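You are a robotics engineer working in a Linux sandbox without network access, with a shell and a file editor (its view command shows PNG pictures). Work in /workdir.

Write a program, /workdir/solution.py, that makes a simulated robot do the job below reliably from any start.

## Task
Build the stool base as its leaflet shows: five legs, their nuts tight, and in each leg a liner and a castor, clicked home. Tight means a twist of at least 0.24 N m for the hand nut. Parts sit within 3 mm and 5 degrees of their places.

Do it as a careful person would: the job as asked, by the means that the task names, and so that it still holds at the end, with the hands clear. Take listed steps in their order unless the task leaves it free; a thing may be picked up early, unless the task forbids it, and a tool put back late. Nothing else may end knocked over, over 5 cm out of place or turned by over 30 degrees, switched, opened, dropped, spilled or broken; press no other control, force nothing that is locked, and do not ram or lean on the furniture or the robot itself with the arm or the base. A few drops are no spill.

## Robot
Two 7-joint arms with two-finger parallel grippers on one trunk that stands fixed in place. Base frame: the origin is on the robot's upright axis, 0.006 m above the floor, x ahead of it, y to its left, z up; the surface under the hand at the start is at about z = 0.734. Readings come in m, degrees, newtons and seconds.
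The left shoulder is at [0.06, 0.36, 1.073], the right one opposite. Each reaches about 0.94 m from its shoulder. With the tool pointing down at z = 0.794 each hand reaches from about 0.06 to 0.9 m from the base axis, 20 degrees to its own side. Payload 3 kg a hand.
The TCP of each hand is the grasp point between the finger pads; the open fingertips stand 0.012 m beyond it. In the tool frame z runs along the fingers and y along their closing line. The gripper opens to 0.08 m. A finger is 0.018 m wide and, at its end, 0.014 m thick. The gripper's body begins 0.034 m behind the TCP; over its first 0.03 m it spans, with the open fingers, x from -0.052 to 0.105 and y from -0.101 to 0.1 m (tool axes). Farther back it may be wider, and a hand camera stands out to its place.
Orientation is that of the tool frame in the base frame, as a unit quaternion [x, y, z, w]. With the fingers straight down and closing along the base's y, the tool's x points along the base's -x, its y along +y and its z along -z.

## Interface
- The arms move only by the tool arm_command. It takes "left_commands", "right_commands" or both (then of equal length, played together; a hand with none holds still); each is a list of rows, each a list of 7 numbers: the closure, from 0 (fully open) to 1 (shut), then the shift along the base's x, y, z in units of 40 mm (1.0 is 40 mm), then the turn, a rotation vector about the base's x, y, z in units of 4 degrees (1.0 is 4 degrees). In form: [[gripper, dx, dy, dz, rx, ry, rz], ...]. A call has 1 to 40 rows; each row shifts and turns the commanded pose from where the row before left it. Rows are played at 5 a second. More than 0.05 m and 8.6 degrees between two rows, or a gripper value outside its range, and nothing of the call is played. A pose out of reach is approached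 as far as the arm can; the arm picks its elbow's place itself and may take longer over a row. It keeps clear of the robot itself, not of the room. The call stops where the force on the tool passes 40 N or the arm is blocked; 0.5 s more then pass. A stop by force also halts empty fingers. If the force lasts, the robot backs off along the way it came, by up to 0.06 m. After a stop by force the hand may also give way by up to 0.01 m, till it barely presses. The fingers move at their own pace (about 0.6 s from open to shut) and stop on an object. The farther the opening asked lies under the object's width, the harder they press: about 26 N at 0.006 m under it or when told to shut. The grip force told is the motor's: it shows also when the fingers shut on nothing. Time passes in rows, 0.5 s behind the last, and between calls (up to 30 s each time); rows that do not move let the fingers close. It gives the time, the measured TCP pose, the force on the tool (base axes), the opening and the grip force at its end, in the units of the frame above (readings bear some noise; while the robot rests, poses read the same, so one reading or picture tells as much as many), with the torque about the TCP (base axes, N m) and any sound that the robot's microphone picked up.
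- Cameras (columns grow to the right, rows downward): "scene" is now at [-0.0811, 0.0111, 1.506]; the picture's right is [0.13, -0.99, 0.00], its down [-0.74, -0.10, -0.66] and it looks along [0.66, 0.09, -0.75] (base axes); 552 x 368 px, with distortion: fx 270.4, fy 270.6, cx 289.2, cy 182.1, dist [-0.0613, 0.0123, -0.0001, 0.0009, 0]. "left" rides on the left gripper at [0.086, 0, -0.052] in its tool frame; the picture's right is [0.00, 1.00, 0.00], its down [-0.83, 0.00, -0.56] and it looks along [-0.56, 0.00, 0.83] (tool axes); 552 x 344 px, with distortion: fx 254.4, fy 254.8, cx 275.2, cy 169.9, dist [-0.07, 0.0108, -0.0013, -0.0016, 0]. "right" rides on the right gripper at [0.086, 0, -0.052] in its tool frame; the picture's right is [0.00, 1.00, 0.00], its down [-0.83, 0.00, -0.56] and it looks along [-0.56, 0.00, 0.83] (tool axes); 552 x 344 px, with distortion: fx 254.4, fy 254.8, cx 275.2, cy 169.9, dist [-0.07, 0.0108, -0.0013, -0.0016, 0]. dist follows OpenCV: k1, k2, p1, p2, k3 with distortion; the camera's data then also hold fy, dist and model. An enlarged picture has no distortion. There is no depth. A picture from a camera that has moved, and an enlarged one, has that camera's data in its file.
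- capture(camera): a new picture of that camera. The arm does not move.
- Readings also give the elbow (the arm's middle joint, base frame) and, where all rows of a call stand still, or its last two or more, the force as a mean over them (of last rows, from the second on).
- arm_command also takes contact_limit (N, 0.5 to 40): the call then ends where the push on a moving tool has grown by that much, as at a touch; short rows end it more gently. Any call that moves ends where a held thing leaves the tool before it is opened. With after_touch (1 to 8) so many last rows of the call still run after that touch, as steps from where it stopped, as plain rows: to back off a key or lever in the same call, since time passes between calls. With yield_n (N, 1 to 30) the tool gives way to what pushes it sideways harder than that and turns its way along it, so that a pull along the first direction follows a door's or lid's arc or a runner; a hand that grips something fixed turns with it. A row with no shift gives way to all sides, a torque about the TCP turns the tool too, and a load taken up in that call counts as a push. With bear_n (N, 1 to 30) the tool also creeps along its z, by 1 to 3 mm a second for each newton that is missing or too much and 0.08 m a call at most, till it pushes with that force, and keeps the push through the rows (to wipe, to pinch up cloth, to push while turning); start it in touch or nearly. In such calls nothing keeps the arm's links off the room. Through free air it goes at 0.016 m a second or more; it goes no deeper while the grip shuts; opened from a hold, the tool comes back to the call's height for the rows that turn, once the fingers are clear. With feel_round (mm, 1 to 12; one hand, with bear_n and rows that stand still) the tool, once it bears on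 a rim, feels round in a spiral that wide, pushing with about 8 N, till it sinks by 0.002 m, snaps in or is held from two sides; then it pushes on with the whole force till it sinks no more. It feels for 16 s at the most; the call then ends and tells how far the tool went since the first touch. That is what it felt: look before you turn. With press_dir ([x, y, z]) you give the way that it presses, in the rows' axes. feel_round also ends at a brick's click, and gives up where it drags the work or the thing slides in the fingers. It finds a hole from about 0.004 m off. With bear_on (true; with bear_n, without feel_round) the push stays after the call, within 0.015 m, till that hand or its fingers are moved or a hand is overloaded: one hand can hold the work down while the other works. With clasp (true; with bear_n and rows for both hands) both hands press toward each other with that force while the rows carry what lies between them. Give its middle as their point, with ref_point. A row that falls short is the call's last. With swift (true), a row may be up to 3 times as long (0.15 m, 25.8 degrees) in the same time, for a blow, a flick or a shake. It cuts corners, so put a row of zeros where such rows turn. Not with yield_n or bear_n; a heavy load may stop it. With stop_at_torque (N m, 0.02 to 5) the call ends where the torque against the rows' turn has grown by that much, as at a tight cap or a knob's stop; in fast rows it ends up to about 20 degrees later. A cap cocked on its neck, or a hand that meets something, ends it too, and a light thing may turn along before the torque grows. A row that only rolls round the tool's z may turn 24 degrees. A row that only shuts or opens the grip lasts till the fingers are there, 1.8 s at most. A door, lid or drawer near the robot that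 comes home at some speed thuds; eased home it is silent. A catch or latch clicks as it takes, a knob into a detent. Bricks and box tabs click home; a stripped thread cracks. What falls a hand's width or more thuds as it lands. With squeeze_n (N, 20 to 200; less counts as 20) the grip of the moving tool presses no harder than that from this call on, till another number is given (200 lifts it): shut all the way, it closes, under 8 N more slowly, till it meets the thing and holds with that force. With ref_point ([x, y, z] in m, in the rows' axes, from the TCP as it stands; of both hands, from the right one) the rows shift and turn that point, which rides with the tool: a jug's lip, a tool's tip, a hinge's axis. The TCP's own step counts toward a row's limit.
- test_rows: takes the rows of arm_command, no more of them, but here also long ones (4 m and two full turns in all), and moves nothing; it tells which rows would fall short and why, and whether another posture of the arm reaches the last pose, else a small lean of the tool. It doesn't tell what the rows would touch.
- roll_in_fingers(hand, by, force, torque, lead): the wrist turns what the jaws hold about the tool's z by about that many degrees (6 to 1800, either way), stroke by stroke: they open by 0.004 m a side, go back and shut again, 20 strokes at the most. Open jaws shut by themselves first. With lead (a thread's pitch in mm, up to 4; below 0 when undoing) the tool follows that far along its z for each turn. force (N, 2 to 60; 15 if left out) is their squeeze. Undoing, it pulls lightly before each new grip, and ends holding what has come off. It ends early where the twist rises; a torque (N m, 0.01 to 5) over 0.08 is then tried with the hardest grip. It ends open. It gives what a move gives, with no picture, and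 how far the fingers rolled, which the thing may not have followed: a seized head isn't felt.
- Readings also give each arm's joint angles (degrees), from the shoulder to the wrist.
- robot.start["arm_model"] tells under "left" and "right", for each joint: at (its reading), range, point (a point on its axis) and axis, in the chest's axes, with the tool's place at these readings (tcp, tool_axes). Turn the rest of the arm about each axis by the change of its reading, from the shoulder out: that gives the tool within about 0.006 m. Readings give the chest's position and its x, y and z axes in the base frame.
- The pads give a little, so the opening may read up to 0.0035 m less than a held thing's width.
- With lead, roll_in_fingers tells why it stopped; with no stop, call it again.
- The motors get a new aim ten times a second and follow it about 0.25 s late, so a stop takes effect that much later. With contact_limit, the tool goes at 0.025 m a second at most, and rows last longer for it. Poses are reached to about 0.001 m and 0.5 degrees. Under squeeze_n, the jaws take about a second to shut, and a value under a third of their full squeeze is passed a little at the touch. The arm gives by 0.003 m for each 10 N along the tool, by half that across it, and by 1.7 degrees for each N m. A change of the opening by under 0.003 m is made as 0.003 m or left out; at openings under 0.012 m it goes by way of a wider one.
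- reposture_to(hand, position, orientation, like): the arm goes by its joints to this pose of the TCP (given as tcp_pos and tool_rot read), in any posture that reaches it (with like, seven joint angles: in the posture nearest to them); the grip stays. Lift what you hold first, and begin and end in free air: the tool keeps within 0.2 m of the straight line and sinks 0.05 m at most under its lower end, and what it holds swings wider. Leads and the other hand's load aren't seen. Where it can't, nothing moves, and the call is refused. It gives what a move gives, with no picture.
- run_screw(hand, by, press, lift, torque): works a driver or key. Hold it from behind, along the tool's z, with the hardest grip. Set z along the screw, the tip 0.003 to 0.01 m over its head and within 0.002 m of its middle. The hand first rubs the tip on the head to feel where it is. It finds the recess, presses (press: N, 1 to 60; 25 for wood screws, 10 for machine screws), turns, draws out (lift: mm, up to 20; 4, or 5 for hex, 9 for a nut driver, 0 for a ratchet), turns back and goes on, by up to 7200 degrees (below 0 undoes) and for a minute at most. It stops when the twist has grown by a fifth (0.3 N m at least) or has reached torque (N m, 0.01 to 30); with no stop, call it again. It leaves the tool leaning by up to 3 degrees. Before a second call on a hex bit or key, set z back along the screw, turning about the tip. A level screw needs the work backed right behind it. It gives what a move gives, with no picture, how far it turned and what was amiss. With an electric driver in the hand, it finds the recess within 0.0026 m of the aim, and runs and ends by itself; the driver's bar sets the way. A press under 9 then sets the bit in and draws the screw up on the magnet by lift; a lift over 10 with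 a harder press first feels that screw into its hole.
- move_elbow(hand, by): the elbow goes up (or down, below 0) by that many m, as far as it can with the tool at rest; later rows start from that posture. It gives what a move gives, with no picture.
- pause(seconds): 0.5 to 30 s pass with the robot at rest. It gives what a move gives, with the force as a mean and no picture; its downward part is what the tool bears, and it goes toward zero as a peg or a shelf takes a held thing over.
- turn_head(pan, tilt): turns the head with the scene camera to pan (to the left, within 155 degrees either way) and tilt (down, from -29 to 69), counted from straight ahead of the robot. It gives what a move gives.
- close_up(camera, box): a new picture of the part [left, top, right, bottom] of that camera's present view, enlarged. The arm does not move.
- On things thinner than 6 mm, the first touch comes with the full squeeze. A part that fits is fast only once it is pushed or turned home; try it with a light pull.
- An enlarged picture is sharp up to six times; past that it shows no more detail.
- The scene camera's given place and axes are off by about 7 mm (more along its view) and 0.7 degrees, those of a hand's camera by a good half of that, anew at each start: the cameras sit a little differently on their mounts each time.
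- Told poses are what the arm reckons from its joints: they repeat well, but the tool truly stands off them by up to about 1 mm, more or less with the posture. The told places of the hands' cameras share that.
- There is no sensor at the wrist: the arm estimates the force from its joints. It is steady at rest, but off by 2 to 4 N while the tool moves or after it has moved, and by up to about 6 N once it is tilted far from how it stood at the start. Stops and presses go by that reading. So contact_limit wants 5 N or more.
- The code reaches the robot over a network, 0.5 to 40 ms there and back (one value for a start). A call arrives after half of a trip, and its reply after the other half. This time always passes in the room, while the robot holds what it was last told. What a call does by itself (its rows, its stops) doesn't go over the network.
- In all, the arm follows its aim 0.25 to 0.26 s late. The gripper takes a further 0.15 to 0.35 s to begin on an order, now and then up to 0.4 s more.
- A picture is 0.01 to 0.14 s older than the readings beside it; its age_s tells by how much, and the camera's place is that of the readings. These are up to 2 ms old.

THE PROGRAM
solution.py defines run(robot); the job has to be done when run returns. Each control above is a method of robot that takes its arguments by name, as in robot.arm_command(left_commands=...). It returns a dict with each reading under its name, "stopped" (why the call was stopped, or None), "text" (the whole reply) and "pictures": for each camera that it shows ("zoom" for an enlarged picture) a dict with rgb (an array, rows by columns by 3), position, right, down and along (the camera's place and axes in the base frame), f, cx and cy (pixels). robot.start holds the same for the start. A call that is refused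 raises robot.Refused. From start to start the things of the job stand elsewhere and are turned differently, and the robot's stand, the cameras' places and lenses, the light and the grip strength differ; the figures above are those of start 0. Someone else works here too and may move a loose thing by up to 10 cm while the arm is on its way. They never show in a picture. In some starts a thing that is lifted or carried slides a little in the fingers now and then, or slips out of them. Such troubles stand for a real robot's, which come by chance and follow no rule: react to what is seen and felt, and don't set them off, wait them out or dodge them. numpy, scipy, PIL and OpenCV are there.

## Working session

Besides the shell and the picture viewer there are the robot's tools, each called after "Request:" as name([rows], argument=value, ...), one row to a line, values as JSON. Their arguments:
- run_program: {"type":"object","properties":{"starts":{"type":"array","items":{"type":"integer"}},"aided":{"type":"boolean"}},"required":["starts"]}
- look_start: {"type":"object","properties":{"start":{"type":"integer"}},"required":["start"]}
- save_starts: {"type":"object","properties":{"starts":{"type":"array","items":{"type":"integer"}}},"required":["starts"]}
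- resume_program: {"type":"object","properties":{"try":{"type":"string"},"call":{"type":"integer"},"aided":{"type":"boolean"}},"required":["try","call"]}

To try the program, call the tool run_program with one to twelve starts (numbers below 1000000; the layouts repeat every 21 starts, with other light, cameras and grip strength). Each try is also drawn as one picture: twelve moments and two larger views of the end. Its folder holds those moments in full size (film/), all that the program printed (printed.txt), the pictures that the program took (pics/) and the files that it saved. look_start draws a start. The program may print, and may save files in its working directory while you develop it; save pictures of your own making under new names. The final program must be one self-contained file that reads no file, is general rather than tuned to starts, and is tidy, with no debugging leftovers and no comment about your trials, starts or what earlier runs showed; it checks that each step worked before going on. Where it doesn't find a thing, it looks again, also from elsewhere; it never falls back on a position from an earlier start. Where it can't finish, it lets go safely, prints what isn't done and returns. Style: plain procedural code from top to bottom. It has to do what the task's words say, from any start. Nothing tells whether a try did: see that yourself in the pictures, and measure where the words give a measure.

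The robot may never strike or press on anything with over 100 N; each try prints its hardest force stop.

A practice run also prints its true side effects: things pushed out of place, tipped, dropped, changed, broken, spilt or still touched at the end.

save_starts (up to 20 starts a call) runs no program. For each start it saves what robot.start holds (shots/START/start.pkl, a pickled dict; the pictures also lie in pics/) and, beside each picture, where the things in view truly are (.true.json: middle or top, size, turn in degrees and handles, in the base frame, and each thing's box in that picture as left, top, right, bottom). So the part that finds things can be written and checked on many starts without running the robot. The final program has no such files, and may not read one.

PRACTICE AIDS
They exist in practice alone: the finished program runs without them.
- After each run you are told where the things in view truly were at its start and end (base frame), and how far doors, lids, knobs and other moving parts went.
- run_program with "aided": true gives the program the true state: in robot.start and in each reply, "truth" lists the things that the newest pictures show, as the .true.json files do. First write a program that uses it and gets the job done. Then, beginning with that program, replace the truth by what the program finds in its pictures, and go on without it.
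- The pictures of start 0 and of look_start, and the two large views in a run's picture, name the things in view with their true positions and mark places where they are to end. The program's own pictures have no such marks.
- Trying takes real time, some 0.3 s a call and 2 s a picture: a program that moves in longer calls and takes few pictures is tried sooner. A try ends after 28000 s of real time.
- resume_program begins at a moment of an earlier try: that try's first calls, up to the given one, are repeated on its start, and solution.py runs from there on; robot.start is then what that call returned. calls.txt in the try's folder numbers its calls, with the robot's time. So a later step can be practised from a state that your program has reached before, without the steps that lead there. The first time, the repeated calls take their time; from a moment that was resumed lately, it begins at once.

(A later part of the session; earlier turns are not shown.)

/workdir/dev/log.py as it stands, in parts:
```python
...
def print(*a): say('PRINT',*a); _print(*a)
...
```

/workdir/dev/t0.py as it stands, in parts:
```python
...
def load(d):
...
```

```bash
cd /workdir; cat src/s8_skills.py src/s9_run.py
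```

```text
# ---------------------------------------------------------------- handling the parts

def confirm(robot, hand, part):
    """Looks from where the hand is whether the part is where it should be, and refines its pose."""
    model, seen = SHAPES[part["kind"]], dict(part)
    fit([seen], [look(robot, hand, spot(part), model["radius"] + 0.008)], (0.001, 0.001, 0.0003, 0.2, 0.2, 1),
        others(part))
    part["sure"] = seen["score"] > 0.75 * model["least"] and norm(spot(seen) - spot(part)) < 0.004
    if part["sure"]:
        part["pose"] = seen["pose"]
    return part["sure"]


def come_over(robot, hand, part, pose, width):
    """Brings the open hand over the part for a last look. Gives the tool pose corrected by that."""
    grip = inv(part["pose"]) @ pose
    take_turn(robot, hand)
    travel(robot, hand, stand_off(pose))
    jaws(robot, hand, width)
    if not confirm(robot, hand, part):
        raise Setback(f"the {part['kind']} is not where it was")
    return part["pose"] @ grip


def come_down(robot, hand, pose):
    glide(robot, hand, shifted(pose, 0.04 * way_out(pose)))
    if not glide(robot, hand, shifted(pose, 0.003 * way_out(pose)), 0.005, contact_limit=8):
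        FAILED.append(pose)
        back_off(robot, hand)
        raise Setback("the hand met something on its way down")
    trim(robot, hand, shifted(pose, 0.003 * way_out(pose)))
    play(robot, hand, [np.r_[-0.003 * way_out(pose), 0, 0, 0]])


def back_off(robot, hand):
    pose = tool(hand)
    glide(robot, hand, shifted(pose, 0.045 * way_out(pose)), 0.01)
    glide(robot, hand, stand_off(pose))


def grasp(robot, hand, part, grip, approach):
    poses, widths, _, _ = grips(part["kind"])
    turn, gap, _ = approach
    pose = come_over(robot, hand, part, part["pose"] @ poses[grip] @ turn, widths[grip] + 2 * gap)
    come_down(robot, hand, pose)
    jaws(robot, hand, 0, squeeze_n=200)
    if abs(opening(hand) - widths[grip]) > 0.005:
        FAILED.append(pose)
        part["sure"] = False
        jaws(robot, hand, widths[grip] + 2 * gap)
        back_off(robot, hand)
        raise Setback(f"the fingers did not get the {part['kind']}")
    ARMS[hand].update(load=part, hold=inv(poses[grip]), width=widths[grip], source=part["pose"])


def lift(robot, hand):
    pose, part = tool(hand), ARMS[hand]["load"]
    if not glide(robot, hand, shifted(pose, 0.045 * UP), 0.005, contact_limit=12):
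        FAILED.append(pose)
        push(robot, hand, pose, 5)
        let_go(robot, hand)
        raise Setback(f"the {part['kind']} is caught")
    part["seat"] = None
    glide(robot, hand, stand_off(pose))


def let_go(robot, hand):
    """Opens the hand, backs off and sees where the part has come to rest."""
    arm = ARMS[hand]
    part, arm["load"] = arm["load"], None
    jaws(robot, hand, arm["width"] + 0.012)
    back_off(robot, hand)
    if confirm(robot, hand, part) and seat_of(part) is not None:
        part["seat"] = seat_of(part)
    else:
        inspect(robot, part)


def measure_hold(robot, hand):
    """Finds how the part sits in the fingers. Gives by how much its nose had moved."""
    arm, pose = ARMS[hand], tool(hand)
    part, model = arm["load"], SHAPES[arm["load"]["kind"]]
    view = look(robot, hand, spot(part), model["radius"] + 0.006)
    guesses = []
    for x, z, pitch in product((0, -0.005, 0.005), (0, -0.005, 0.005), (0, -10, 10)):
        guesses.append(dict(part, pose=pose @ frame(x, 0, z, pitch=pitch) @ arm["hold"]))
        fit(guesses[-1:], [view], (0.002, 0.001, 0.002, 2, 5, 2), [], axes=pose[:3, :3])
    if part["kind"] == "castor":
        guesses.append(dict(guesses[0]))
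        sweep_stem(guesses[-1], [view], [], view["screens"])
    best = max(guesses, key=evidence)
    best = guesses[0] if guesses[0]["score"] > best["score"] - 0.05 else best
    if best["score"] < 0.6 * model["least"]:
        raise Setback(f"the {part['kind']} sits wrong in the fingers")
    slip = norm(apply(best["pose"], model["nose"]) - apply(part["pose"], model["nose"]))
    part.update(best)
    arm["hold"] = inv(pose) @ part["pose"]
    return slip


def push(robot, hand, target, force, rim=np.inf, touch=0.0):
    """Goes straight down toward the pose till the tool bears with that force or something clicks, and eases off.

    While more than rim short, it bears with a light touch only and feels round in a spiral where it catches.
    The arm's give would push the tool outward, so the aim leans inward and yields to side forces.
    Gives how far the tool stayed short of the pose.
    """
    arm, rest, clicks = ARMS[hand], np.array(READINGS[hand + "_ft_force"]), READINGS["clicks"]
    inward = unit(arm["point"][0, :2] - target[:2, 3])
    give, caught_at, feels = (tool(hand) - arm["aim"])[2, 3], np.inf, 0
    for _ in range(90):
        load, off = READINGS[hand + "_ft_force"] - rest, twist_to(target, tool(hand))
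        limit = touch if off[2] > rim else force
        if off[2] < caught_at - 0.003:
            caught_at, feels = off[2], 0
        if norm(load) > limit + 10 or off[2] < -0.003 or norm(off[:2]) > 0.005:
            break
        if load[2] < limit:
            growth = (tool(hand) - arm["aim"])[2, 3] - give
            give += growth
            aside = 0.35 * growth * inward * (load[2] > 2.5) + (load - load.clip(-2, 2))[:2] / 4000
            play(robot, hand, [np.r_[aside, -np.clip((limit - load[2]) / 2000, 0.001, 0.003), -0.5 * off[3:]]])
        elif off[2] > rim and feels < 16:
            feels += 1
            play(robot, hand, [np.r_[0.00016 * (feels + 2) * SPOKES[feels % 5][:3, 0], 0, 0, 0]])
        else:
            break
        if READINGS["stopped"] or READINGS["clicks"] > clicks:
            break
    short = (tool(hand) - target)[2, 3]
    glide(robot, hand, tool(hand), 0.008)
    return short


def put(robot, hand, goals, seat=None):
    """Takes the held part to the handiest of these poses. At a seat it aims by sight, and tries again if it misses."""
    arm = ARMS[hand]
    part, clicks = arm["load"], READINGS["clicks"]
    kind, model = part["kind"], SHAPES[part["kind"]]
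    depth, rim = (0, np.inf) if seat is None else (model["depth"], model["rim"])
    for _ in range(4):
        poses = goals @ inv(arm["hold"])
        costs = effort(shifted(poses, 0.003 * UP), arm["width"] + 0.012, obstacles(part))[HANDS.index(hand)]
        if costs.min() == np.inf:
            break
        goal, views = goals[costs.argmin()], []
        travel(robot, hand, stand_off(shifted(poses[costs.argmin()], (depth - 0.01) * UP)))
        for height in 0.006, 0.003:
            if measure_hold(robot, hand) > 0.005:
                glide(robot, hand, shifted(tool(hand), 0.02 * UP))
                break
            if seat is not None:
                change = sight_seat(robot, hand, kind, seat, views)
                goal, goals = change @ goal, change @ goals
            target = goal @ inv(arm["hold"])
            hover(robot, hand, shifted(target, (depth + height) * UP))
        else:
            trim(robot, hand, shifted(target, (depth + 0.003) * UP))
            short = push(robot, hand, target, 28 if depth and kind in STEPS[2:] else 6, rim, model["touch"])
            if short < rim:
                part["fast"] = kind == "castor" and READINGS["clicks"] > clicks
                part["pose"] = shifted(goal, max(short, 0) * UP)
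                let_go(robot, hand)
                return
            glide(robot, hand, shifted(tool(hand), max(depth - short, 0) * UP + 0.02 * UP), 0.005)
    FAILED.append(poses[costs.argmin()])
    raise Setback(f"the {kind} could not be set in place")


def hover(robot, hand, pose):
    """Lowers the held part to a pose in free air."""
    if (tool(hand) - pose)[2, 3] > 0.024:
        glide(robot, hand, shifted(pose, 0.024 * UP), 0.01, contact_limit=9)
    if READINGS["stopped"] or not glide(robot, hand, pose, 0.005, contact_limit=9):
        FAILED.append(pose)
        glide(robot, hand, shifted(tool(hand), 0.04 * UP))
        raise Setback("something is in the way")


def sight_seat(robot, hand, kind, seat, views):
    """Adds a view of the seat and fits its place anew. Gives the change."""
    base, before = base_of(kind, seat), mouth(kind, seat)
    views.append(look(robot, hand, before[:3, 3], 0.085 if base["kind"] == "hub" else 0.025))
    views[-1]["screens"] += solids_of([ARMS[hand]["load"]])
    seen = dict(base)
    fit([seen], views, (0.001, 0.001, 0.0003, 0.01, 0.01, 0.3), others(base, ARMS[hand]["load"]),
        (0.003, 0.002, 0.001, 0.001))
    if seen["score"] > 0.35 and seen["seen"] > 30:
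        base["pose"] = seen["pose"]
    return mouth(kind, seat) @ inv(before)


def carry_out(robot, move):
    hand, part = HANDS[move["side"]], move["part"]
    grasp(robot, hand, part, move["grip"], move["approach"])
    lift(robot, hand)
    put(robot, hand, move["goals"], move["seat"])
    part["halted"] = True


def handiest(poses, width, spared):
    """The hand and the one of these tool poses that cost least."""
    costs = effort(poses, width, obstacles(spared))
    if costs.min() == np.inf:
        raise Setback(f"no hand gets at the {spared['kind']}")
    side, best = cheapest(costs)
    return HANDS[side], poses[best]


def roll(robot, hand, angle, stride, **options):
    """Turns the tool about its own axis. Gives how far it got."""
    count, before = int(np.ceil(abs(angle) / stride)) or 1, joints(hand)[6]
    step = np.r_[0, 0, 0, np.radians(angle / count) * ARMS[hand]["aim"][:3, 2]]
    if play(robot, hand, [step] * count, **options)["stopped"]:
        return (joints(hand)[6] - before) * ARMS[hand]["sense"]
    return angle


def tighten(robot, nut):
    """Spins the nut down with a light grip; then, with a firm one, it has to stand a slow twist of 0.4 N m."""
    middle = frame(*spot(nut), yaw=heading(nut["pose"][:3, 0]))
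    poses = np.array([middle @ upright(z=0.006, yaw=yaw) for yaw in np.arange(22.5, 360, 45)])
    hand, _ = handiest(poses, 0.041, nut)
    wound_back = poses[np.abs(postures(hand, poses)[0][:, 6] + 45 + 135 * ARMS[hand]["sense"]).argmin()]
    come_down(robot, hand, come_over(robot, hand, nut, wound_back, 0.041))
    lowest, turned, snug = spot(the("hub"))[2] + 0.06, 0, False
    for _ in range(18):
        jaws(robot, hand, 0, squeeze_n=200 if snug else 20)
        if abs(opening(hand) - 0.03) > 0.004:
            break
        if not snug:
            play(robot, hand, [np.r_[0, 0, np.clip(lowest - tool(hand)[2, 3], -0.001, 0), 0, 0, 0]])
        angle, stride = (15, 1.5) if snug else (260 - turned, 22.5)
        turned += roll(robot, hand, angle, stride, stop_at_torque=0.4 if snug else 0.3)
        resisted = "torque" in str(READINGS["stopped"])
        nut["fast"], snug = snug and resisted, resisted
        if nut["fast"] or READINGS["stopped"] and not resisted:
            break
        jaws(robot, hand, 0.041)
        turned += roll(robot, hand, min(245 - turned, 0) if snug else -45 * round(turned / 45), 22.5)
    nut["pose"] = tool(hand) @ inv(upright(z=0.006, yaw=22.5))
    jaws(robot, hand, 0.041)
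    back_off(robot, hand)
    inspect(robot, nut)
    nut["fast"] &= nut["seat"] is not None and proud(nut, nut["seat"])[2] < -0.006


def press_liner(robot, liner):
    """Presses the liner home with the shut fingers."""
    poses = np.array([tips_at(frame(*spot(liner) + 0.004 * UP, yaw=yaw), tilt) @ upright(yaw=side)
                      for yaw in range(0, 360, 15) for tilt in (0, 25, 35, 45, 52) for side in (0, 180)])
    hand, pose = handiest(poses, 0.0, liner)
    pose = come_over(robot, hand, liner, pose, 0.04)
    jaws(robot, hand, 0)
    come_down(robot, hand, shifted(pose, 0.003 * UP))
    way = proud(liner, liner["seat"])[2] * UP
    short = push(robot, hand, shifted(pose, -way), 31)
    liner["pose"] = shifted(liner["pose"], max(short, 0) * UP - way)
    back_off(robot, hand)
    jaws(robot, hand, 0.04)
    if not confirm(robot, hand, liner):
        inspect(robot, liner)
    liner["fast"] = liner["seat"] is not None and proud(liner, liner["seat"])[2] < 0.002


def press_castor(robot, castor):
    """Grips the castor anew, as squarely over its stem as can be, and presses till it clicks."""
    picks, approaches = picking(castor)
    picks += 300 * norm((grips("castor")[0][:, :3, 3] - SHAPES["castor"]["nose"])[:, :2], axis=1)
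    if picks.min() == np.inf:
        raise Setback("no hand gets at the castor")
    (side, grip), clicks = cheapest(picks), READINGS["clicks"]
    hand = HANDS[side]
    grasp(robot, hand, castor, grip, APPROACHES[approaches[side, grip]])
    goal = home("castor", castor["seat"], heading(castor["pose"][:3, 0]))
    push(robot, hand, goal @ inv(ARMS[hand]["hold"]), 31)
    castor.update(pose=goal, fast=READINGS["clicks"] > clicks)
    if not castor["fast"]:
        FAILED.append(tool(hand))
    let_go(robot, hand)


def put_aside(robot, hand):
    """Frees the hand: the part goes on a free spot or back where it came from, or else down where it is."""
    arm = ARMS[hand]
    try:
        put(robot, hand, np.concatenate([*resting_places(arm["load"]), [arm["source"]]]))
    except Setback:
        if arm["load"]:
            glide(robot, hand, shifted(tool(hand), (spot(the("jig")) - tool(hand)[:3, 3]) * UP), 0.005, contact_limit=6)
            let_go(robot, hand)


# ---------------------------------------------------------------- the job

ORDER = (2, 3, 4, 1, 0)   # the far seats first, so that nothing has to be reached over


def is_done(kind, seat):
    part = the(kind, seat)
    return part is not None and (kind == "leg" or part.get("fast", False))


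def fill_seat(robot, kind, seat):
    """Brings such a part to the seat and makes it fast."""
    setbacks = 0
    for _ in range(12):
        try:
            for hand in HANDS:
                if ARMS[hand]["load"]:
                    put_aside(robot, hand)
            if is_done(kind, seat) or setbacks > 5:
                return
            if not the("jig").get("sure") or missing(kind) and not loose(kind) and not the(kind, seat):
                survey(robot)
                the("jig")["sure"] = True
            if not the(kind, seat):
                carry_out(robot, plan(kind, seat, 0.008 + 0.006 * setbacks))
            elif not is_done(kind, seat):
                {"nut": tighten, "liner": press_liner, "castor": press_castor}[kind](robot, the(kind, seat))
        except Setback as setback:
            print(f"{kind} {seat + 1}: {setback}")
            setbacks += 1
            the("jig")["sure"] = False
            if missing(kind) and not the(kind, seat):
                THINGS.append(dict(kind=kind, pose=home(kind, seat), sure=False))


def run(robot):
    read_start(robot.start)
    try:
        find_jig(robot)
    except Setback as setback:
        print(f"Nothing is done: {setback}.")
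        return
    for step, kind in enumerate(STEPS):
        the("jig")["sure"] = False
        for seat in ORDER:
            if all(is_done(earlier, seat) for earlier in STEPS[:step]):
                fill_seat(robot, kind, seat)
    park(robot, *HANDS)
    undone = [f"{kind} {seat + 1}" for kind in STEPS for seat in range(5) if not is_done(kind, seat)]
    print("Not done: " + ", ".join(undone) if undone else "The stool base is built.")
```

```bash
cd /workdir; cat src/s2_vision.py src/s3_search.py; cat dev/log.py dev/p1.py dev/o dev/ed.py
```

```text
# ---------------------------------------------------------------- pictures and edges

def camera_pose(picture):
    pose = frame(*picture["position"])
    pose[:3, :3] = Rotation.from_matrix(np.array([picture[k] for k in ("right", "down", "along")]).T).as_matrix()
    return pose


def boost(colours):
    """The gain that makes an edge in the shade count about as much as one in the light."""
    return 8 / np.sqrt(np.maximum(colours.mean(-1), 0) + 8)


def make_view(camera, picture, screens=()):
    """An enlarged picture made ready for fitting. Screens are solids that stand in its way."""
    image = cv2.GaussianBlur(picture["rgb"].astype(np.float32), (0, 0), 0.9)
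    noise = np.median(norm(image[1:] - image[:-1], axis=2) * boost(image[1:]))
    return dict(camera=camera, told=camera_pose(picture), image=image, noise=noise, f=picture["f"],
                centre=np.array([picture["cx"], picture["cy"]]), screens=list(screens))


def eye_of(view):
    return view["told"] @ CAMERAS[view["camera"]]["error"]


def project(view, points):
    local = apply(inv(eye_of(view)), points)
    return view["f"] * local[..., :2] / np.maximum(local[..., 2:], 1e-3) + view["centre"]


def rays(view, pixels):
    return unit(np.c_[(pixels - view["centre"]) / view["f"], np.ones(len(pixels))]) @ eye_of(view)[:3, :3].T


def on_level(view, pixels, z):
    eye, ray = eye_of(view)[:3, 3], rays(view, pixels)
    return eye + ray * (z - eye[2]) / np.minimum(ray[:, 2:], -1e-3)


def in_picture(view, pixels, margin=4):
    return ((pixels > margin) & (pixels < np.array(view["image"].shape[1::-1]) - 1 - margin)).all(-1)


def outline(kind, eye):
    """Points and tangents of the edges that a thing shows to an eye, both in its own frame."""
    model = SHAPES[kind]
    edges = [model["edges"]]
    for place, (radius, _, half, _, bevel) in model["rods"]:
        middle, axis = place[:3, 3], place[:3, 2] * (half - bevel)
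        side = unit(np.cross(axis, eye - middle)) * radius
        for sign in (-1, 1):
            edges.append(line(middle + sign * side - axis, middle + sign * side + axis, model["pitch"]))
            if bevel:
                rim = circle(shifted(place, sign * axis), radius - bevel, model["pitch"])
                out = unit(np.cross(rim[:, 3:], eye - rim[:, :3]))
                out *= np.sign((out * (rim[:, :3] - middle - sign * axis)).sum(1, keepdims=True))
                rim[:, :3] += bevel * out
                edges.append(rim[sign * out @ place[:3, 2] > -0.02])
    edges = np.vstack(edges)
    return edges[~hidden(edges[:, :3], eye, model["solids"], -0.0001)]


def visible_edges(view, thing, screens):
    pose, eye = thing["pose"], eye_of(view)[:3, 3]
    edges = outline(thing["kind"], apply(inv(pose), eye))
    points, tangents = apply(pose, edges[:, :3]), edges[:, 3:] @ pose[:3, :3].T
    keep = in_picture(view, project(view, points)) & (np.abs((tangents * unit(points - eye)).sum(1)) < 0.95)
    keep[keep] = ~hidden(points[keep], eye, screens, 0.001)
    return points[keep], tangents[keep]


def match_edges(view, points, tangents, reach):
    """Looks for each model edge within reach across it. Gives directions, gaps along them and weights."""
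    eye = eye_of(view)[:3, 3]
    pixels = project(view, points)
    along = unit(project(view, points + 1e-4 * tangents) - pixels)
    across = along[:, ::-1] * (-1, 1)
    normals = unit(np.cross(points - eye, tangents))
    gain = ((project(view, points + 1e-4 * normals) - pixels) * across).sum(1) / 1e-4
    span = max(2.0, np.ceil(reach * np.median(np.abs(gain))))
    offsets = np.arange(-span - 1, span + 1.1, 0.5)
    grid = pixels[:, None] + across[:, None] * offsets[:, None]
    strips = [cv2.remap(view["image"], (grid + slide * along[:, None]).astype(np.float32), None, cv2.INTER_CUBIC,
                        borderMode=cv2.BORDER_REPLICATE) for slide in (-2, 0, 2)]
    profile = sum(strips) / 3
    slope = norm(profile[:, 2:] - profile[:, :-2], axis=2)
    before, here, after = slope[:, :-2], slope[:, 1:-1], slope[:, 2:]
    skew = norm(strips[2] - strips[0], axis=2)[:, 2:-2] / (4 * here + 1e-3)
    strength = np.maximum(here * boost(profile[:, 2:-2]) - 1.5 * view["noise"], 0)
    strength = strength / (strength + 2) * (here >= before) * (here >= after) / (1 + (skew / (0.15 + 60 * reach)) ** 4)
    best = np.arange(len(points)), (strength * np.exp(-(offsets[2:-2] / span) ** 2)).argmax(1)
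    peak = 0.25 * (before - after)[best] / np.minimum((before - 2 * here + after)[best], -1e-6)
    return normals, (offsets[2:-2][best[1]] + peak.clip(-0.5, 0.5)) / gain, strength[best], 1 / np.abs(gain)


def screens_for(view, thing, things):
    """The solids that may hide some of the thing in this view."""
    solids = solids_of([t for t in things if t is not thing])
    frames, sizes = pack(solids)
    sight = unit(spot(thing) - eye_of(view)[:3, 3])
    off = norm(np.cross(frames[:, :3, 3] - spot(thing), sight), axis=1) - norm(sizes[:, :3], axis=1)
    return view["screens"] + [s for s, o in zip(solids, off) if o < SHAPES[thing["kind"]].get("radius", 1)]


def fit(things, views, slack, around, reaches=(0.004, 0.003, 0.002, 0.001, 0.001), axes=np.eye(3), calibrate=()):
    """Moves the things till their edges lie on those in the views; the things around may hide them.

    Slack is how far each may be off at first: shifts and turns, along and about the axes. The mounts
    of the cameras in calibrate are fitted too. Each thing gets a score, the share of its edges found,
    and the number of edge points seen.
    """
    first = [thing["pose"] for thing in things]
    size = 6 * (len(things) + len(calibrate))
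    prior = np.diag(np.tile([0.005] * 3 + [0.01] * 3, size // 6) ** -2.0)
    for i, off in enumerate(np.broadcast_to(slack, (len(things), 6))):
        scale = np.kron(np.eye(2), axes) / np.r_[off[:3], np.radians(off[3:])]
        prior[6 * i:6 * i + 6, 6 * i:6 * i + 6] = scale @ scale.T
    screens = [[screens_for(view, thing, around) for view in views] for thing in things]
    for reach in reaches:
        rows = [np.zeros((0, size + 4))]
        for (i, thing), (j, view) in product(enumerate(things), enumerate(views)):
            points, tangents = visible_edges(view, thing, screens[i][j])
            if len(points) < 8 or thing.get("only_in", view) is not view:
                continue
            normals, gaps, strength, pixel = match_edges(view, points, tangents, reach)
            slopes = np.zeros((len(points), size // 6, 6))
            slopes[:, i] = np.c_[normals, np.cross(points - spot(thing), normals)]
            if view["camera"] in calibrate:
                eye = eye_of(view)
                slopes[:, len(things) + calibrate.index(view["camera"])] = -np.c_[
                    normals @ eye[:3, :3], np.cross(points - eye[:3, 3], normals) @ eye[:3, :3]]
            blur = np.hypot(0.4 * pixel, 0.0002)
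            rows.append(np.c_[slopes.reshape(-1, size), gaps, strength, blur, np.full(len(points), i)])
        rows = np.vstack(rows)
        slopes, (gaps, strength, blur, owner) = rows[:, :size], rows[:, size:].T
        drift = np.concatenate([twist_to(a, thing["pose"]) for a, thing in zip(first, things)]
                               + [twist_to(np.eye(4), CAMERAS[camera]["error"]) for camera in calibrate])
        step = np.zeros(size)
        for _ in range(6):
            weight = strength / (2 * blur) ** 2 / (1 + ((gaps - slopes @ step) / np.maximum(reach / 4, blur)) ** 2)
            step = np.linalg.solve((slopes.T * weight) @ slopes + prior, slopes.T @ (weight * gaps) - prior @ drift)
        found = strength * np.exp(-((gaps - slopes @ step) / (2.2 * blur)) ** 2)
        for i, (thing, twist) in enumerate(zip(things, step.reshape(-1, 6))):
            seen = np.sum(owner == i)
            thing.update(pose=moved(thing["pose"], twist), seen=seen, score=found[owner == i].sum() / (seen + 5))
        for camera, twist in zip(calibrate, step.reshape(-1, 6)[len(things):]):
            CAMERAS[camera]["error"] = CAMERAS[camera]["error"] @ moved(np.eye(4), twist)


# ---------------------------------------------------------------- finding things in pictures

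@lru_cache(maxsize=None)
def attitudes(kind, thorough):
    """The ways a thing may lie: the usual ones, or all."""
    if kind == "hub":
        angles = product([0], [0], range(-36, 36, 2))
    elif kind == "leg":
        angles = product((-22, 0, 22) if thorough else [0], (-12, 0, 12) if thorough else [0], range(0, 360, 3))
    elif kind == "castor" and thorough:
        angles = [(roll, pitch, yaw) for pitch in np.arange(-90, 91, 22.5) for yaw in range(0, 360, 15)
                  for roll in np.linspace(0, 360, max(1, 4 * round(4 * np.cos(np.radians(pitch)))), endpoint=False)]
    elif kind == "castor":
        angles = product((-90, 0, 90), [0], range(0, 360, 20))
    else:
        angles = [(0, 0, 0), (0, 0, 15), (0, 0, 30), (180, 0, 0),
                  *product([0], (25, 50, 75, 100) if thorough else [80], range(0, 360, 20))]
    return np.array([frame(0, 0, 0, *a) for a in angles])


@lru_cache(maxsize=None)
def template(kind, direction):
    edges = outline(kind, unit(np.array(direction, float)))
    return edges[np.linspace(0, len(edges) - 1, 90).astype(int)]


def flatten(view, plane, cells, grain):
    """The view projected on the xy plane of that pose, so many cells to each side of its origin."""
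    x, y = np.mgrid[-cells:cells + 1, -cells:cells + 1] * grain
    pixels = project(view, apply(plane, np.stack([x, y, 0 * x], -1)))
    blur = 0.4 * grain * view["f"] / norm(plane[:3, 3] - eye_of(view)[:3, 3])
    image = cv2.GaussianBlur(view["image"], (0, 0), blur)
    flat = cv2.remap(image, pixels.astype(np.float32), None, cv2.INTER_LINEAR, borderMode=cv2.BORDER_REPLICATE)
    return flat, in_picture(view, pixels)


def search(kind, view, plane, extent, turns):
    """Slides the thing's outline over a plane. Gives the match for each turn and cell, and the cells' places."""
    grain, eye = SHAPES[kind]["grain"], eye_of(view)[:3, 3]
    toward = np.rint(7 * unit(eye - plane[:3, 3]) @ turns[:, :3, :3]).astype(int)
    edges = np.array([template(kind, tuple(direction)) for direction in toward])
    poses, eye = inv(plane) @ shifted(turns, plane[:3, 3]), apply(inv(plane), eye)
    a, b = (apply(poses, edges[..., :3] + step * edges[..., 3:]) - eye for step in (0, 1e-4))
    a, b = (eye[:2] - p[..., :2] * eye[2] / p[..., 2:] for p in (a, b))
    offsets, slants = np.rint(a / grain).astype(int), np.rint(heading(b - a) / 22.5).astype(int) % 8
    cells, rim = int(extent / grain), np.abs(offsets).max()
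    image, inside = flatten(view, plane, cells + rim, grain)
    dx, dy = np.gradient(image, axis=(0, 1)) * boost(image)[..., None]
    slope = np.array([norm(dy * np.cos(t) - dx * np.sin(t), axis=2) for t in np.radians(22.5 * np.arange(8))])
    maps = np.maximum(slope - np.roll(slope, 4, 0), 0) / (slope.max(0) + 4) * inside
    windows = np.lib.stride_tricks.sliding_window_view(maps.astype(np.float32), (2 * cells + 1,) * 2, (1, 2))
    match = np.array([windows[s, o[:, 0] + rim, o[:, 1] + rim].mean(0) for s, o in zip(slants, offsets)])
    x, y = np.mgrid[-cells:cells + 1, -cells:cells + 1] * grain
    return match, apply(plane, np.stack([x, y, 0 * x], -1))


def facing(view, point):
    sight = unit(eye_of(view)[:3, 3] - point)
    return frame(*point, pitch=np.degrees(np.arccos(sight[2])), yaw=heading(sight))


def evidence(thing):
    return (thing["score"] - 0.2) * thing["seen"]


def locate(kind, view, near, extent, around, turns=None, tries=6, slack=(0.01, 0.01, 0.01, 10, 10, 10)):
    """The best fit of such a thing near a point."""
    turns = attitudes(kind, True) if turns is None else turns
    plane = frame(*near) if kind in ("hub", "leg") else facing(view, near)
    match, places = search(kind, view, plane, extent, turns)
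    match, guesses = match.reshape(len(turns), -1), []
    best = match.max(1)
    while len(guesses) < tries and best.max() >= 0:
        i = best.argmax()
        guesses.append(dict(kind=kind, pose=shifted(turns[i], places.reshape(-1, 3)[match[i].argmax()])))
        best[norm(turns - turns[i], axis=(1, 2)) < 0.6] = -1
        fit(guesses[-1:], [view], slack, around, (0.004, 0.003, 0.002, 0.0015))
    thing = max(guesses, key=evidence)
    fit([thing], [view], slack, around, (0.002, 0.0015, 0.001))
    return thing


def sweep_stem(castor, views, around, solids):
    """The wheels look alike all round, so the stem is tried at every angle about their axle that has room."""
    poses = castor["pose"] @ np.array([frame(pitch=pitch, yaw=yaw) for pitch in range(0, 360, 6) for yaw in (0, 180)])
    room = distance(apply(poses, SHAPES["castor"]["nose"]), solids, 0.0)
    guesses = [dict(castor, pose=pose) for pose in poses[room == room.max()]]
    for reaches in (0.003,), (0.002, 0.001, 0.001):
        for guess in guesses:
            fit([guess], views, (0.001, 0.001, 0.001, 1, 4, 1), around, reaches, guess["pose"][:3, :3])
        guesses = sorted(guesses, key=evidence)[-12:]
    castor.update(guesses[-1])


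def looks_right(view, kind, point):
    """Whether it is as bright round the point, against the whole view, as such a part is, and not brown like wood."""
    pixels = project(view, skin([box(frame(*point), *[0.012] * 3)], 0.007)).astype(np.float32)
    colour = np.median(cv2.remap(view["image"], pixels[None], None, cv2.INTER_LINEAR)[0], axis=0) + 3
    darkest, brightest = np.median(view["image"][::4, ::4].mean(2)) * np.array(SHAPES[kind]["shade"])
    return darkest < colour.mean() < brightest and (colour[0] < 1.8 * colour[2] or kind == "leg")


def find_hub(view, near, extent, turns):
    return max((locate("hub", view, near + z * UP, extent, [], turns, 1, (0.02, 0.02, 0.02, 0.01, 0.01, 5))
                for z in (-0.024, -0.012, 0, 0.012, 0.024)), key=evidence)


def fit_cameras(hub_views, other_views, pads):
    """Fits the hub, the jig and the cameras' mounts: first to where each view shows the hub, then to all edges."""
    hub, jig, cameras = the("hub"), the("jig"), tuple(CAMERAS)
    turns = np.array([frame(yaw=heading(hub["pose"][:3, 0]) + turn) for turn in range(-12, 13, 2)])
    sightings = [find_hub(view, spot(hub), 0.06, turns) for view in hub_views]
    rows, places = [0.1 * np.eye(12)[3:]], [np.zeros(9)]
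    for view, seen in zip(hub_views, sightings):
        row = np.eye(3, 12) - np.kron(np.eye(4)[1 + cameras.index(view["camera"])], view["told"][:3, :3])
        rows.append(row * (seen["score"] > 0.45))
        places.append(spot(seen) * (seen["score"] > 0.45))
    solution = np.linalg.lstsq(np.vstack(rows), np.concatenate(places), rcond=None)[0].reshape(4, 3)
    hub["pose"] = frame(*solution[0], yaw=np.median([heading(seen["pose"][:3, 0]) for seen in sightings]))
    jig["pose"] = hub["pose"]
    for camera, shift in zip(cameras, solution[1:]):
        CAMERAS[camera]["error"] = frame(*shift)
    level, fixed = (0.01, 0.01, 0.01, 0.01, 0.01, 3), (1e-5, 1e-5, 1e-5, 0.01, 0.01, 0.01)
    fit([hub], hub_views, level, [], calibrate=cameras)
    fit([hub, jig, *pads], hub_views + other_views, [level] * 2 + [fixed] * len(pads), THINGS,
        (0.007, 0.005, 0.004, 0.003, 0.002, 0.001, 0.001), calibrate=cameras)



import pickle,time,traceback
np.set_printoptions(precision=1,suppress=True,linewidth=200)
LOG=[]; OUT=open('out.txt','w'); TRUTH={}
KN={'stool leg':'leg','hand nut':'nut','socket liner':'liner','new castor':'castor'}
MID=dict(castor=(0,0,-.0135),liner=(0,0,-.008),leg=(0,0,0),nut=(0,0,0))
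_print=print
def say(*a): _print('%6.1f'%READINGS.get('t',0),'#%d'%CALLS[0],*a,file=OUT,flush=True)
CALLS=[0]; NPIC=[0]
class Spy:
    def __init__(s,r): s.r=r; s.start=r.start; s.Refused=r.Refused
    def __getattr__(s,n):
        def f(**k):
            CALLS[0]+=1
            try: o=getattr(s.r,n)(**k)
            except s.Refused as e: say('REFUSED',n,str(e)[:150]); raise
            if n=='close_up': TRUTH['now']=o.get('truth'); TRUTH['rgb']=o['pictures']['zoom']['rgb']
            if o.get('stopped') and 'asked' not in o['stopped']: say('STOP',n,o['stopped'][:150])
            for l in o['text'].split('\n'):
                if 'heard' in l or 'out of reach' in l: say('TEXT',l[:150])
            return o
        return f
def slim(t): return {k:v for k,v in t.items() if k not in('only_in','views')}
def state(): return dict(things=[slim(t) for t in THINGS],errors={c:CAMERAS[c]['error'] for c in CAMERAS},readings={k:v for k,v in READINGS.items() if k not in('pictures','arm_model','truth','text')})
_look=look
def look(robot,camera,point,radius):
    v=_look(robot,camera,point,radius); v['id']=len(LOG)
    LOG.append(dict({k:x for k,x in v.items() if k!='image'},jpg=cv2.imencode('.png',TRUTH['rgb'])[1],truth=TRUTH['now'],point=point,radius=radius,call=CALLS[0],**state())); return v
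def err(t):
    p=apply(t['pose'],MID[t['kind']]); T=[x for x in TRUTH.get('now') or [] if KN.get(x['name'])==t['kind']]
    if not T: return ''
    x=min(T,key=lambda x:norm(x['centre']-p)); return 'err %s tilt %.0f/%s'%((p-x['centre'])*1000,np.degrees(np.arccos(t['pose'][2,2].clip(-1,1))),x['tilt'])
def where(t): return apply(inv(the('jig')['pose']),spot(t))*1000
_inspect=inspect
def inspect(robot,part):
    p=spot(part); s0=part.get('score',0); _inspect(robot,part)
    say('inspect v%d'%(len(LOG)-2),part['kind'],where(part).round(),'score %.2f>%.2f'%(s0,part['score']),'moved %.0f'%(norm(spot(part)-p)*1000),'seat',part['seat'],'' if any(t is part for t in THINGS) else 'GONE',err(part))
def dump():
    LOG.append(state()); pickle.dump(LOG,open('log.pkl','wb')); LOG.pop()
def finish(robot):
    pickle.dump(robot.start,open('start.pkl','wb')); dump(); robot.turn_head(pan=150,tilt=-20); robot.capture(camera='scene')
    for h in HANDS:
        try: travel(robot,h,upright(.35,.62 if h=='left' else -.62,1.1,90 if h=='left' else -90)@frame(pitch=-30)); robot.capture(camera=h)
        except Exception: pass
def tw(t): return np.r_[t[:3]*1000,np.degrees(t[3:])]
def desc(T): return 'lean %.0f cam%+.1f slant %.0f'%(np.degrees(np.arccos(-T[2,2].clip(-1,1))),T[2,0],np.degrees(np.arcsin(T[2,1])))
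_confirm=confirm
def confirm(robot,hand,part):
    p=part['pose']; r=_confirm(robot,hand,part); say('  confirm v%d'%(len(LOG)-1),part['kind'],r,'score %.2f'%LASTFIT[0]['score'],tw(twist_to(p,LASTFIT[0]['pose'])),err(part)); return r
LASTFIT=[None]; _fit=fit
def fit(things,*a,**k): _fit(things,*a,**k); LASTFIT[0]=things[0]
_measure_hold=measure_hold
def measure_hold(robot,hand):
    h=ARMS[hand]['hold']; part=ARMS[hand]['load']; r=_measure_hold(robot,hand)
    say('  hold v%d'%(len(LOG)-1),'score %.2f n%d'%(part['score'],part['seen']),tw(twist_to(h,ARMS[hand]['hold'])),'open',opening(hand),err(part)); return r
_sight_seat=sight_seat
def sight_seat(robot,hand,kind,seat,views):
    m=mouth(kind,seat); r=_sight_seat(robot,hand,kind,seat,views); say('  sight v%d'%(len(LOG)-1),'score %.2f n%d'%(LASTFIT[0]['score'],LASTFIT[0]['seen']),tw(twist_to(m,mouth(kind,seat)))[[0,1,2,5]]); return r
TRACE=[]; _play=play
def play(robot,hand,steps,**k):
    r=_play(robot,hand,steps,**k); TRACE.append((tool(hand),np.r_[r[hand+'_ft_force'],r[hand+'_moment']],opening(hand))); return r
_push=push; PUSHES=[]
def push(robot,hand,target,*a):
    f0=np.r_[READINGS[hand+'_ft_force'],READINGS[hand+'_moment']]; TRACE[:]=[(tool(hand),f0,opening(hand))]; r=_push(robot,hand,target,*a)
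    A=np.array([np.r_[tw(twist_to(target,t)),f-f0,o*1000] for t,f,o in TRACE]); PUSHES.append(A)
    say('  push p%d short %.1f'%(len(PUSHES)-1,r*1000),'from',A[0,:2],'end',A[-2,:6],'F',A[-2,6:9],'open',A[-2,-1].round(1),' '.join('%.0f:%.0f'%(a[2],a[8]) for a in A[1:-1] if a[8]>2.5)); return r
_plan=plan
def plan(kind,seat,margin):
    t=time.time(); m=_plan(kind,seat,margin); p=m['part']; G=grips(p['kind']); g=G[0][m['grip']]
    say('PLAN',kind,seat,p['kind'],where(p).round(),HANDS[m['side']],'cost %.1f'%m['cost'],'grip',(g[:3,3]*1000).round(),'%.0f'%(G[1][m['grip']]*1000),m['approach'][2],desc(p['pose']@g),'->',m['seat'],desc(m['goals'][0]@g),'%.0fs'%(time.time()-t)); return m
_roll=roll
def roll(robot,hand,angle,stride,**k):
    r=_roll(robot,hand,angle,stride,**k)
    if angle>0: say('    roll %.0f of %.0f'%(r,angle),'q7',joints(hand)[6],READINGS[hand+'_ft_force'],READINGS[hand+'_moment'][2],opening(hand),str(READINGS['stopped'])[:40])
    return r
def print(*a): say('PRINT',*a); _print(*a)
_fill_seat=fill_seat; T0=time.time(); LIMIT=9000
def fill_seat(robot,kind,seat):
    if time.time()-T0>LIMIT: raise TimeoutError('dev limit')
    _fill_seat(robot,kind,seat); say('DONE' if is_done(kind,seat) else 'UNDONE',kind,seat,'wall %.0f'%(time.time()-T0))
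_run=run
def run(robot):
    robot=Spy(robot)
    try: _run(robot)
    except Exception: print(traceback.format_exc()[-600:])
    pickle.dump(PUSHES,open('push.pkl','wb')); finish(robot)
exec(open('t0.py').read())
def restore(d,i=-1):
    global L
    L=pickle.load(open(d+'/log.pkl','rb')); ARMS.clear(); read_start(pickle.load(open(d+'/start.pkl','rb'))); at(i); return L
def at(i):
    e=L[i]; THINGS[:]=[dict(t) for t in e['things']]; READINGS.update(e['readings'])
    for c in CAMERAS: CAMERAS[c]['error']=e['errors'][c]
def vw(i):
    e=L[i]; rgb=cv2.imdecode(e['jpg'],1); return dict(e,target=e['point'],rgb=rgb,image=cv2.GaussianBlur(rgb.astype(np.float32),(0,0),.9))
def where(p): return (apply(inv(the('jig')['pose']),p[:3,3])*1000).round()
def desc(T): return 'lean %.0f cam%+.1f slant %.0f'%(np.degrees(np.arccos(-T[2,2].clip(-1,1))),T[2,0],np.degrees(np.arcsin(T[2,1])))
def mock(verbose=True):
    out=[]
    for kind in STEPS:
        for seat in ORDER:
            for n in range(7):
                if the(kind,seat) or not base_of(kind,seat): break
                t=time.time()
                try: m=plan(kind,seat,.008)
                except Setback as e: out.append('FAIL %s%d'%(kind,seat)); verbose and print(out[-1]); break
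                p=m['part']; G=grips(p['kind']); g=G[0][m['grip']]; c=effort(m['goals']@g,G[1][m['grip']]+.012,obstacles(p))[m['side']]; goal=m['goals'][c.argmin()]
                if verbose: print(kind,seat,p['kind'],where(p['pose']),HANDS[m['side']],'cost %.1f'%m['cost'],'grip',(g[:3,3]*1000).round(),'%.0f'%(G[1][m['grip']]*1000),m['approach'][2],desc(p['pose']@g),'->',m['seat'],where(goal),desc(goal@g),'%.1fs'%(time.time()-t))
                out.append('%s%s%s:%.0f'%(p['kind'][:2],HANDS[m['side']][0].upper(),'-' if m['seat'] is None else m['seat'],m['cost']))
                p['pose']=goal; p['seat']=m['seat'] if m['seat']==seat else None
    return out
if __name__=='__main__' and sys.argv[0].endswith('p1.py'):
    restore(sys.argv[1]); J=the('jig')['pose']; THINGS[-1]['pose']=J@frame(.099,.278,.0325)
    print([len(grips(k)[0]) for k in STEPS]); mock()
#!/bin/sh
# usage: o run [grep pattern]
sed 's/  */ /g; s/\[ /[/g; s/\. / /g; s/\.\]/]/g; s/ \]/]/g; s/^ //; s/-0\([] ]\)/0\1/g; s/score //; s/slant 0 //g' /workdir/runs/$1*/out.txt | cut -d' ' -f2- | grep -E "${2:-.}" | cut -c1-${3:-200}
import glob
def sub(*pairs):
    """replace unique text in whichever src/dev file has it"""
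    for a,b in zip(pairs[::2],pairs[1::2]):
        hits=[p for p in glob.glob('/workdir/src/s*.py')+['/workdir/dev/log.py'] for _ in range(open(p).read().count(a))]
        assert len(hits)==1,(a,hits)
        s=open(hits[0]).read(); open(hits[0],'w').write(s.replace(a,b))
def fn(name,text):
    """replace a whole top-level function in src"""
    import re
    for p in glob.glob('/workdir/src/s*.py'):
        s=open(p).read(); m=re.search(r'^def '+name+r'\(.*?(?=^\n\n\S|\Z)',s,re.S|re.M)
        if m:
            new=text.strip('\n')+'\n' if text else ''
            open(p,'w').write(s[:m.start()]+new+s[m.end()+(0 if text else 2):]); return
    raise KeyError(name)
```

```bash
cd /workdir/dev; for s in 81 83; do echo == $s; grep -n "no way there" ../runs/021_start$s/out.txt | head -3; done; n=$(grep -n "no way there" ../runs/021_start81/out.txt | head -1 | cut -d: -f1); sed -n "$((n-25)),$((n+12))p" ../runs/021_start81/out.txt | cut -c1-260
```

```text
== 81
34: 278.6 #207 REFUSED reposture_to it found no way there; nothing moved
35: 280.3 #209 REFUSED reposture_to it found no way there; nothing moved
36: 280.3 #210 REFUSED reposture_to it found no way there; nothing moved
== 83
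115: 802.9 #642 REFUSED reposture_to it found no way there; nothing moved
116: 805.2 #644 REFUSED reposture_to it found no way there; nothing moved
117: 807.5 #646 REFUSED reposture_to it found no way there; nothing moved
 125.7 #77 inspect v42 castor [-169.  217.   22.] score 0.63>0.68 moved 3 seat None  err [ 0.   0.6 -0.6] tilt 90/90
 131.6 #81 inspect v44 castor [ -3. 128.  23.] score 0.63>0.68 moved 4 seat None  err [186.2 -64.7  -0.3] tilt 90/90
 140.8 #85 inspect v46 liner [ 22. 337.  29.] score 0.91>0.88 moved 5 seat None  err [ 0.6  0.9 -0.6] tilt 0/0
 144.7 #89 inspect v48 liner [ 98. 337.  28.] score 0.92>0.86 moved 9 seat None  err [ 0.2  0.2 -0.9] tilt 0/0
 148.8 #93 inspect v50 liner [-54. 337.  28.] score 0.91>0.87 moved 5 seat None  err [ 0.5  0.8 -0.8] tilt 0/0
 152.9 #97 inspect v52 liner [-130.  336.   28.] score 0.91>0.84 moved 4 seat None  err [-0.1  0.5 -1. ] tilt 0/0
 159.0 #101 inspect v54 liner [-206.  337.   28.] score 0.63>0.87 moved 1 seat None  err [ 0.1  0.9 -0.8] tilt 0/0
 167.8 #105 inspect v56 nut [ 22. 278.  33.] score 0.64>0.67 moved 4 seat None  err [76.   7.2 -0.3] tilt 0/0
 173.0 #109 inspect v58 nut [-54. 278.  32.] score 0.62>0.61 moved 3 seat None  err [ 0.4  1.  -0.7] tilt 0/0
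 176.5 #113 inspect v60 nut [ 99. 278.  33.] score 0.62>0.69 moved 2 seat None  err [152.1  13.3  -0.2] tilt 0/0
 181.7 #117 inspect v62 nut [-206.  277.   33.] score 0.62>0.66 moved 2 seat None  err [-0.4  0.5 -0.5] tilt 0/0
 186.6 #121 inspect v64 nut [-129.  277.   33.] score 0.59>0.69 moved 1 seat None  err [ 1.   0.6 -0.3] tilt 0/0
 186.6 #121 PLAN leg 2 leg [ 197. -244.   12.] right cost 0.9 grip [-30.   0.   3.] 32 0 lean 0 cam+0.0 slant 0 -> 2 lean 0 cam+0.0 slant 0 1s
 196.7 #125   confirm v66 leg True score 0.63 [ 0.4 -0.2  0.2  0.  -0.  -0.1] err [ 0.2  0.1 -0.9] tilt 0/0
 210.5 #137   hold v67 score 0.58 n109 [-0.6  0.1 -0.7 -0.3  0.1  0.3] open 0.032 err [ 0.5 -0.2  0.4] tilt 0/0
 210.5 #138   sight v68 score 0.67 n156 [-0.1  0.4 -0.4  0. ]
 214.9 #141   hold v69 score 0.57 n108 [ 0.1 -0.1 -0.4 -0.5 -0.1  0.1] open 0.032 err [-0.  -0.5  0.6] tilt 1/0
 214.9 #142   sight v70 score 0.62 n314 [ 0.2 -0.1  0.  -0.1]
 243.7 #180   push p0 short 2.2 from [-0.  -0.3] end [ 0.2  0.2  2.2 -0.3  0.   0. ] F [-1.8  0.2  6.8] open 32.0 26:3 24:3 2:7
 247.6 #184   confirm v71 leg True score 0.64 [-0.2  0.9 -0.5  0.2  0.4 -0.1] err [-0.2  0.7 -0. ] tilt 0/0
 247.6 #184 DONE leg 2 wall 424
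 247.6 #184 PLAN leg 3 leg [-205. -363.   13.] left cost 0.6 grip [-30.   0.   3.] 32 0 lean 0 cam+0.0 slant 0 -> 3 lean 0 cam-0.0 slant 0 6s
 259.6 #188   confirm v72 leg True score 0.61 [ 0.6  0.1 -0.2  0.2  0.  -0.1] err [-0.2 -0.3 -0.5] tilt 0/0
 268.7 #197 STOP arm_command stopped in row 6 (left hand): the held thing left the tool; the commanded pose is now the measured one
 270.2 #197 PRINT leg 4: the leg has slipped out of the fingers
 278.6 #207 REFUSED reposture_to it found no way there; nothing moved
 280.3 #209 REFUSED reposture_to it found no way there; nothing moved
 280.3 #210 REFUSED reposture_to it found no way there; nothing moved
 280.3 #210 PRINT leg 4: the left arm has no way there (it found no way there; nothing moved)
 288.6 #220 REFUSED reposture_to it found no way there; nothing moved
 290.3 #222 REFUSED reposture_to it found no way there; nothing moved
 290.3 #223 REFUSED reposture_to it found no way there; nothing moved
 290.3 #223 PRINT leg 4: the left arm has no way there (it found no way there; nothing moved)
 298.8 #233 REFUSED reposture_to it found no way there; nothing moved
 300.4 #235 REFUSED reposture_to it found no way there; nothing moved
 300.4 #236 REFUSED reposture_to it found no way there; nothing moved
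 300.4 #236 PRINT leg 4: the left arm has no way there (it found no way there; nothing moved)
 309.7 #246 REFUSED reposture_to it found no way there; nothing moved
```

```bash
cd /workdir/dev; sed -n 190,212p ../runs/021_start81/calls.txt | cut -c1-400; sed -n 636,648p ../runs/021_start83/calls.txt | cut -c1-400; ls ../runs/021_start81; cat t0.py
```

```text
190 263.2 s arm_command
191 263.9 s arm_command
192 264.8 s arm_command
193 265.5 s arm_command
194 266.3 s arm_command
195 267.0 s arm_command
196 268.7 s arm_command
197 270.2 s arm_command
198 274.1 s reposture_to
199 274.1 s close_up
200 274.2 s close_up
201 274.2 s close_up
202 274.3 s close_up
203 274.4 s close_up
204 274.4 s close_up
205 278.6 s reposture_to
206 278.6 s close_up
207 280.3 s reposture_to
208 284.1 s reposture_to
209 284.1 s close_up
210 284.2 s close_up
211 284.2 s close_up
212 284.3 s close_up
636 793.2 s arm_command
637 794.3 s reposture_to
638 794.4 s close_up
639 797.5 s reposture_to
640 797.6 s close_up
641 802.9 s reposture_to
642 805.2 s reposture_to
643 807.5 s reposture_to
644 810.5 s reposture_to
645 810.6 s close_up
646 810.6 s close_up
647 810.7 s close_up
648 810.8 s close_up
calls.txt
film
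film.png
log.pkl
out.txt
pics
printed.txt
push.pkl
solution.py
start.pkl
import sys,pickle,glob,time,os
os.environ['OMP_NUM_THREADS']='1';os.environ['OPENBLAS_NUM_THREADS']='1'
for f in sorted(glob.glob('/workdir/src/s[1-9]*.py')): exec(compile(open(f).read(),f,'exec'))
from vis import mont
np.set_printoptions(precision=2,suppress=True,linewidth=200)
def reset():
    THINGS.clear()
    for c in('scene','left','right'): CAMERAS[c]=dict(error=np.eye(4))
def load(d):
    L=pickle.load(open(d+'/log.pkl','rb')); V=[]
    for p in L:
        if 'dist' in p and np.any(p['dist']):
            K=np.array([[p['f'],0,p['cx']],[0,p['fy'],p['cy']],[0,0,1]]);K2=K.copy();K2[1,1]=K[0,0]
            p=dict(p,rgb=cv2.undistort(p['rgb'],K,np.array(p['dist'],float),None,K2),wide=True)
        scr=[]
        if p['cam']!='scene':
            T=frame(*p['tcp'][0]);T[:3,:3]=p['tcp'][1]; scr=placed(T,hand_solids(p['opening'])[:5])
        v=make_view(p['cam'],p,scr); v.update(tag=p['tag'],rgb=p['rgb'],truth=p['truth'],wide=p.get('wide',False),tcp=T if scr else None); V.append(v)
    return V
def jig_truth(V):
    T=[t for v in V for t in v['truth'] if t['name']=='socket liner']
    l=np.array(sorted(t['centre'] for t in T)); yaw=heading(l[-1]-l[0])
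    return frame(*l[0],yaw=yaw)@frame(0.2053,-0.3367,-0.0203)
def draw(v,things,around=None,sc=2,col=(0,255,0),gam=1):
    im=cv2.resize(v['rgb'],None,fx=sc,fy=sc,interpolation=cv2.INTER_CUBIC)
    if gam!=1: im=(255*(im/255)**gam).astype(np.uint8)
    for t in things:
        P,_=visible_edges(v,t,screens_for(v,t,THINGS if around is None else around))
        for p in project(v,P): 
            x,y=int(round((p[0]+.5)*sc-.5)),int(round((p[1]+.5)*sc-.5))
            if sc>=2: cv2.circle(im,(x,y),1,col,-1)
            else: im[y,x]=col
    return im
RUNS=sorted(glob.glob('/workdir/runs/01[234]_*'))
def tw(T): 
    t=twist_to(np.eye(4),T); return np.r_[t[:3]*1000,np.degrees(t[3:])]
```

```bash
cd /workdir/dev; grep -c REFUSED ../runs/02*/out.txt; python3 -c "
import pickle,numpy as np
np.set_printoptions(precision=3,suppress=True)
s=pickle.load(open('../runs/021_start81/start.pkl','rb'))
for h in ('left','right'):
    print(h); 
    for k,v in s['arm_model'][h].items(): print(k,np.array(v).tolist())
"
```

```text
../runs/020_start63/out.txt:0
../runs/020_start64/out.txt:1
../runs/020_start65/out.txt:0
../runs/020_start66/out.txt:1
../runs/020_start67/out.txt:0
../runs/020_start68/out.txt:1
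../runs/020_start69/out.txt:0
../runs/020_start70/out.txt:0
../runs/020_start71/out.txt:0
../runs/020_start72/out.txt:1
../runs/020_start73/out.txt:0
../runs/020_start74/out.txt:1
../runs/021_start64/out.txt:2
../runs/021_start65/out.txt:3
../runs/021_start70/out.txt:3
../runs/021_start75/out.txt:3
../runs/021_start76/out.txt:2
../runs/021_start77/out.txt:0
../runs/021_start78/out.txt:0
../runs/021_start79/out.txt:3
../runs/021_start80/out.txt:0
../runs/021_start81/out.txt:87
../runs/021_start82/out.txt:0
../runs/021_start83/out.txt:54
left
at [1.9, -13.38, 4.24, 135.76, 1.17, 57.56, 5.39]
range [[-164.0, 164.0], [-99.0, 99.0], [-164.0, 164.0], [6.0, 174.0], [-164.0, 164.0], [-33.0, 179.0], [-209.0, 119.0]]
point [[0.06, 0.36, 0.0], [0.06, 0.36, 0.0], [-0.0131, 0.3624, 0.3074], [0.0667, 0.3537, 0.3265], [0.4333, 0.3173, 0.1903], [0.4333, 0.3173, 0.1903], [0.521, 0.309, 0.0833]]
axis [[0.0, 0.0, -1.0], [0.0331, 0.9995, 0.0], [0.2312, -0.0077, -0.9729], [0.1049, 0.9943, 0.0171], [-0.8404, 0.0795, 0.536], [0.0941, 0.9956, -0.0001], [-0.0004, 0.0001, 1.0]]
slides [False, False, False, False, False, False, False]
tcp [0.521, 0.309, -0.0167]
tool_axes [[-1.0, 0.0002, -0.0004], [0.0002, 1.0, -0.0001], [0.0004, -0.0001, -1.0]]
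right
at [8.57, -13.5, 7.17, 136.78, 2.0, 56.65, 14.45]
range [[-164.0, 164.0], [-99.0, 99.0], [-164.0, 164.0], [6.0, 174.0], [-164.0, 164.0], [-33.0, 179.0], [-209.0, 119.0]]
point [[0.06, -0.36, 0.0], [0.06, -0.36, 0.0], [-0.0129, -0.371, 0.3073], [0.0642, -0.349, 0.3264], [0.418, -0.2549, 0.184], [0.418, -0.2549, 0.184], [0.5032, -0.2329, 0.077]]
axis [[0.0, 0.0, 1.0], [-0.149, 0.9888, 0.0], [-0.2309, -0.0348, 0.9724], [-0.2678, 0.963, -0.0291], [0.8088, 0.2083, -0.55], [-0.2494, 0.9684, 0.0], [-0.0003, -0.0001, -1.0]]
slides [False, False, False, False, False, False, False]
tcp [0.5031, -0.2329, -0.023]
tool_axes [[-1.0, 0.0001, 0.0003], [0.0001, 1.0, -0.0001], [-0.0003, -0.0001, -1.0]]
```

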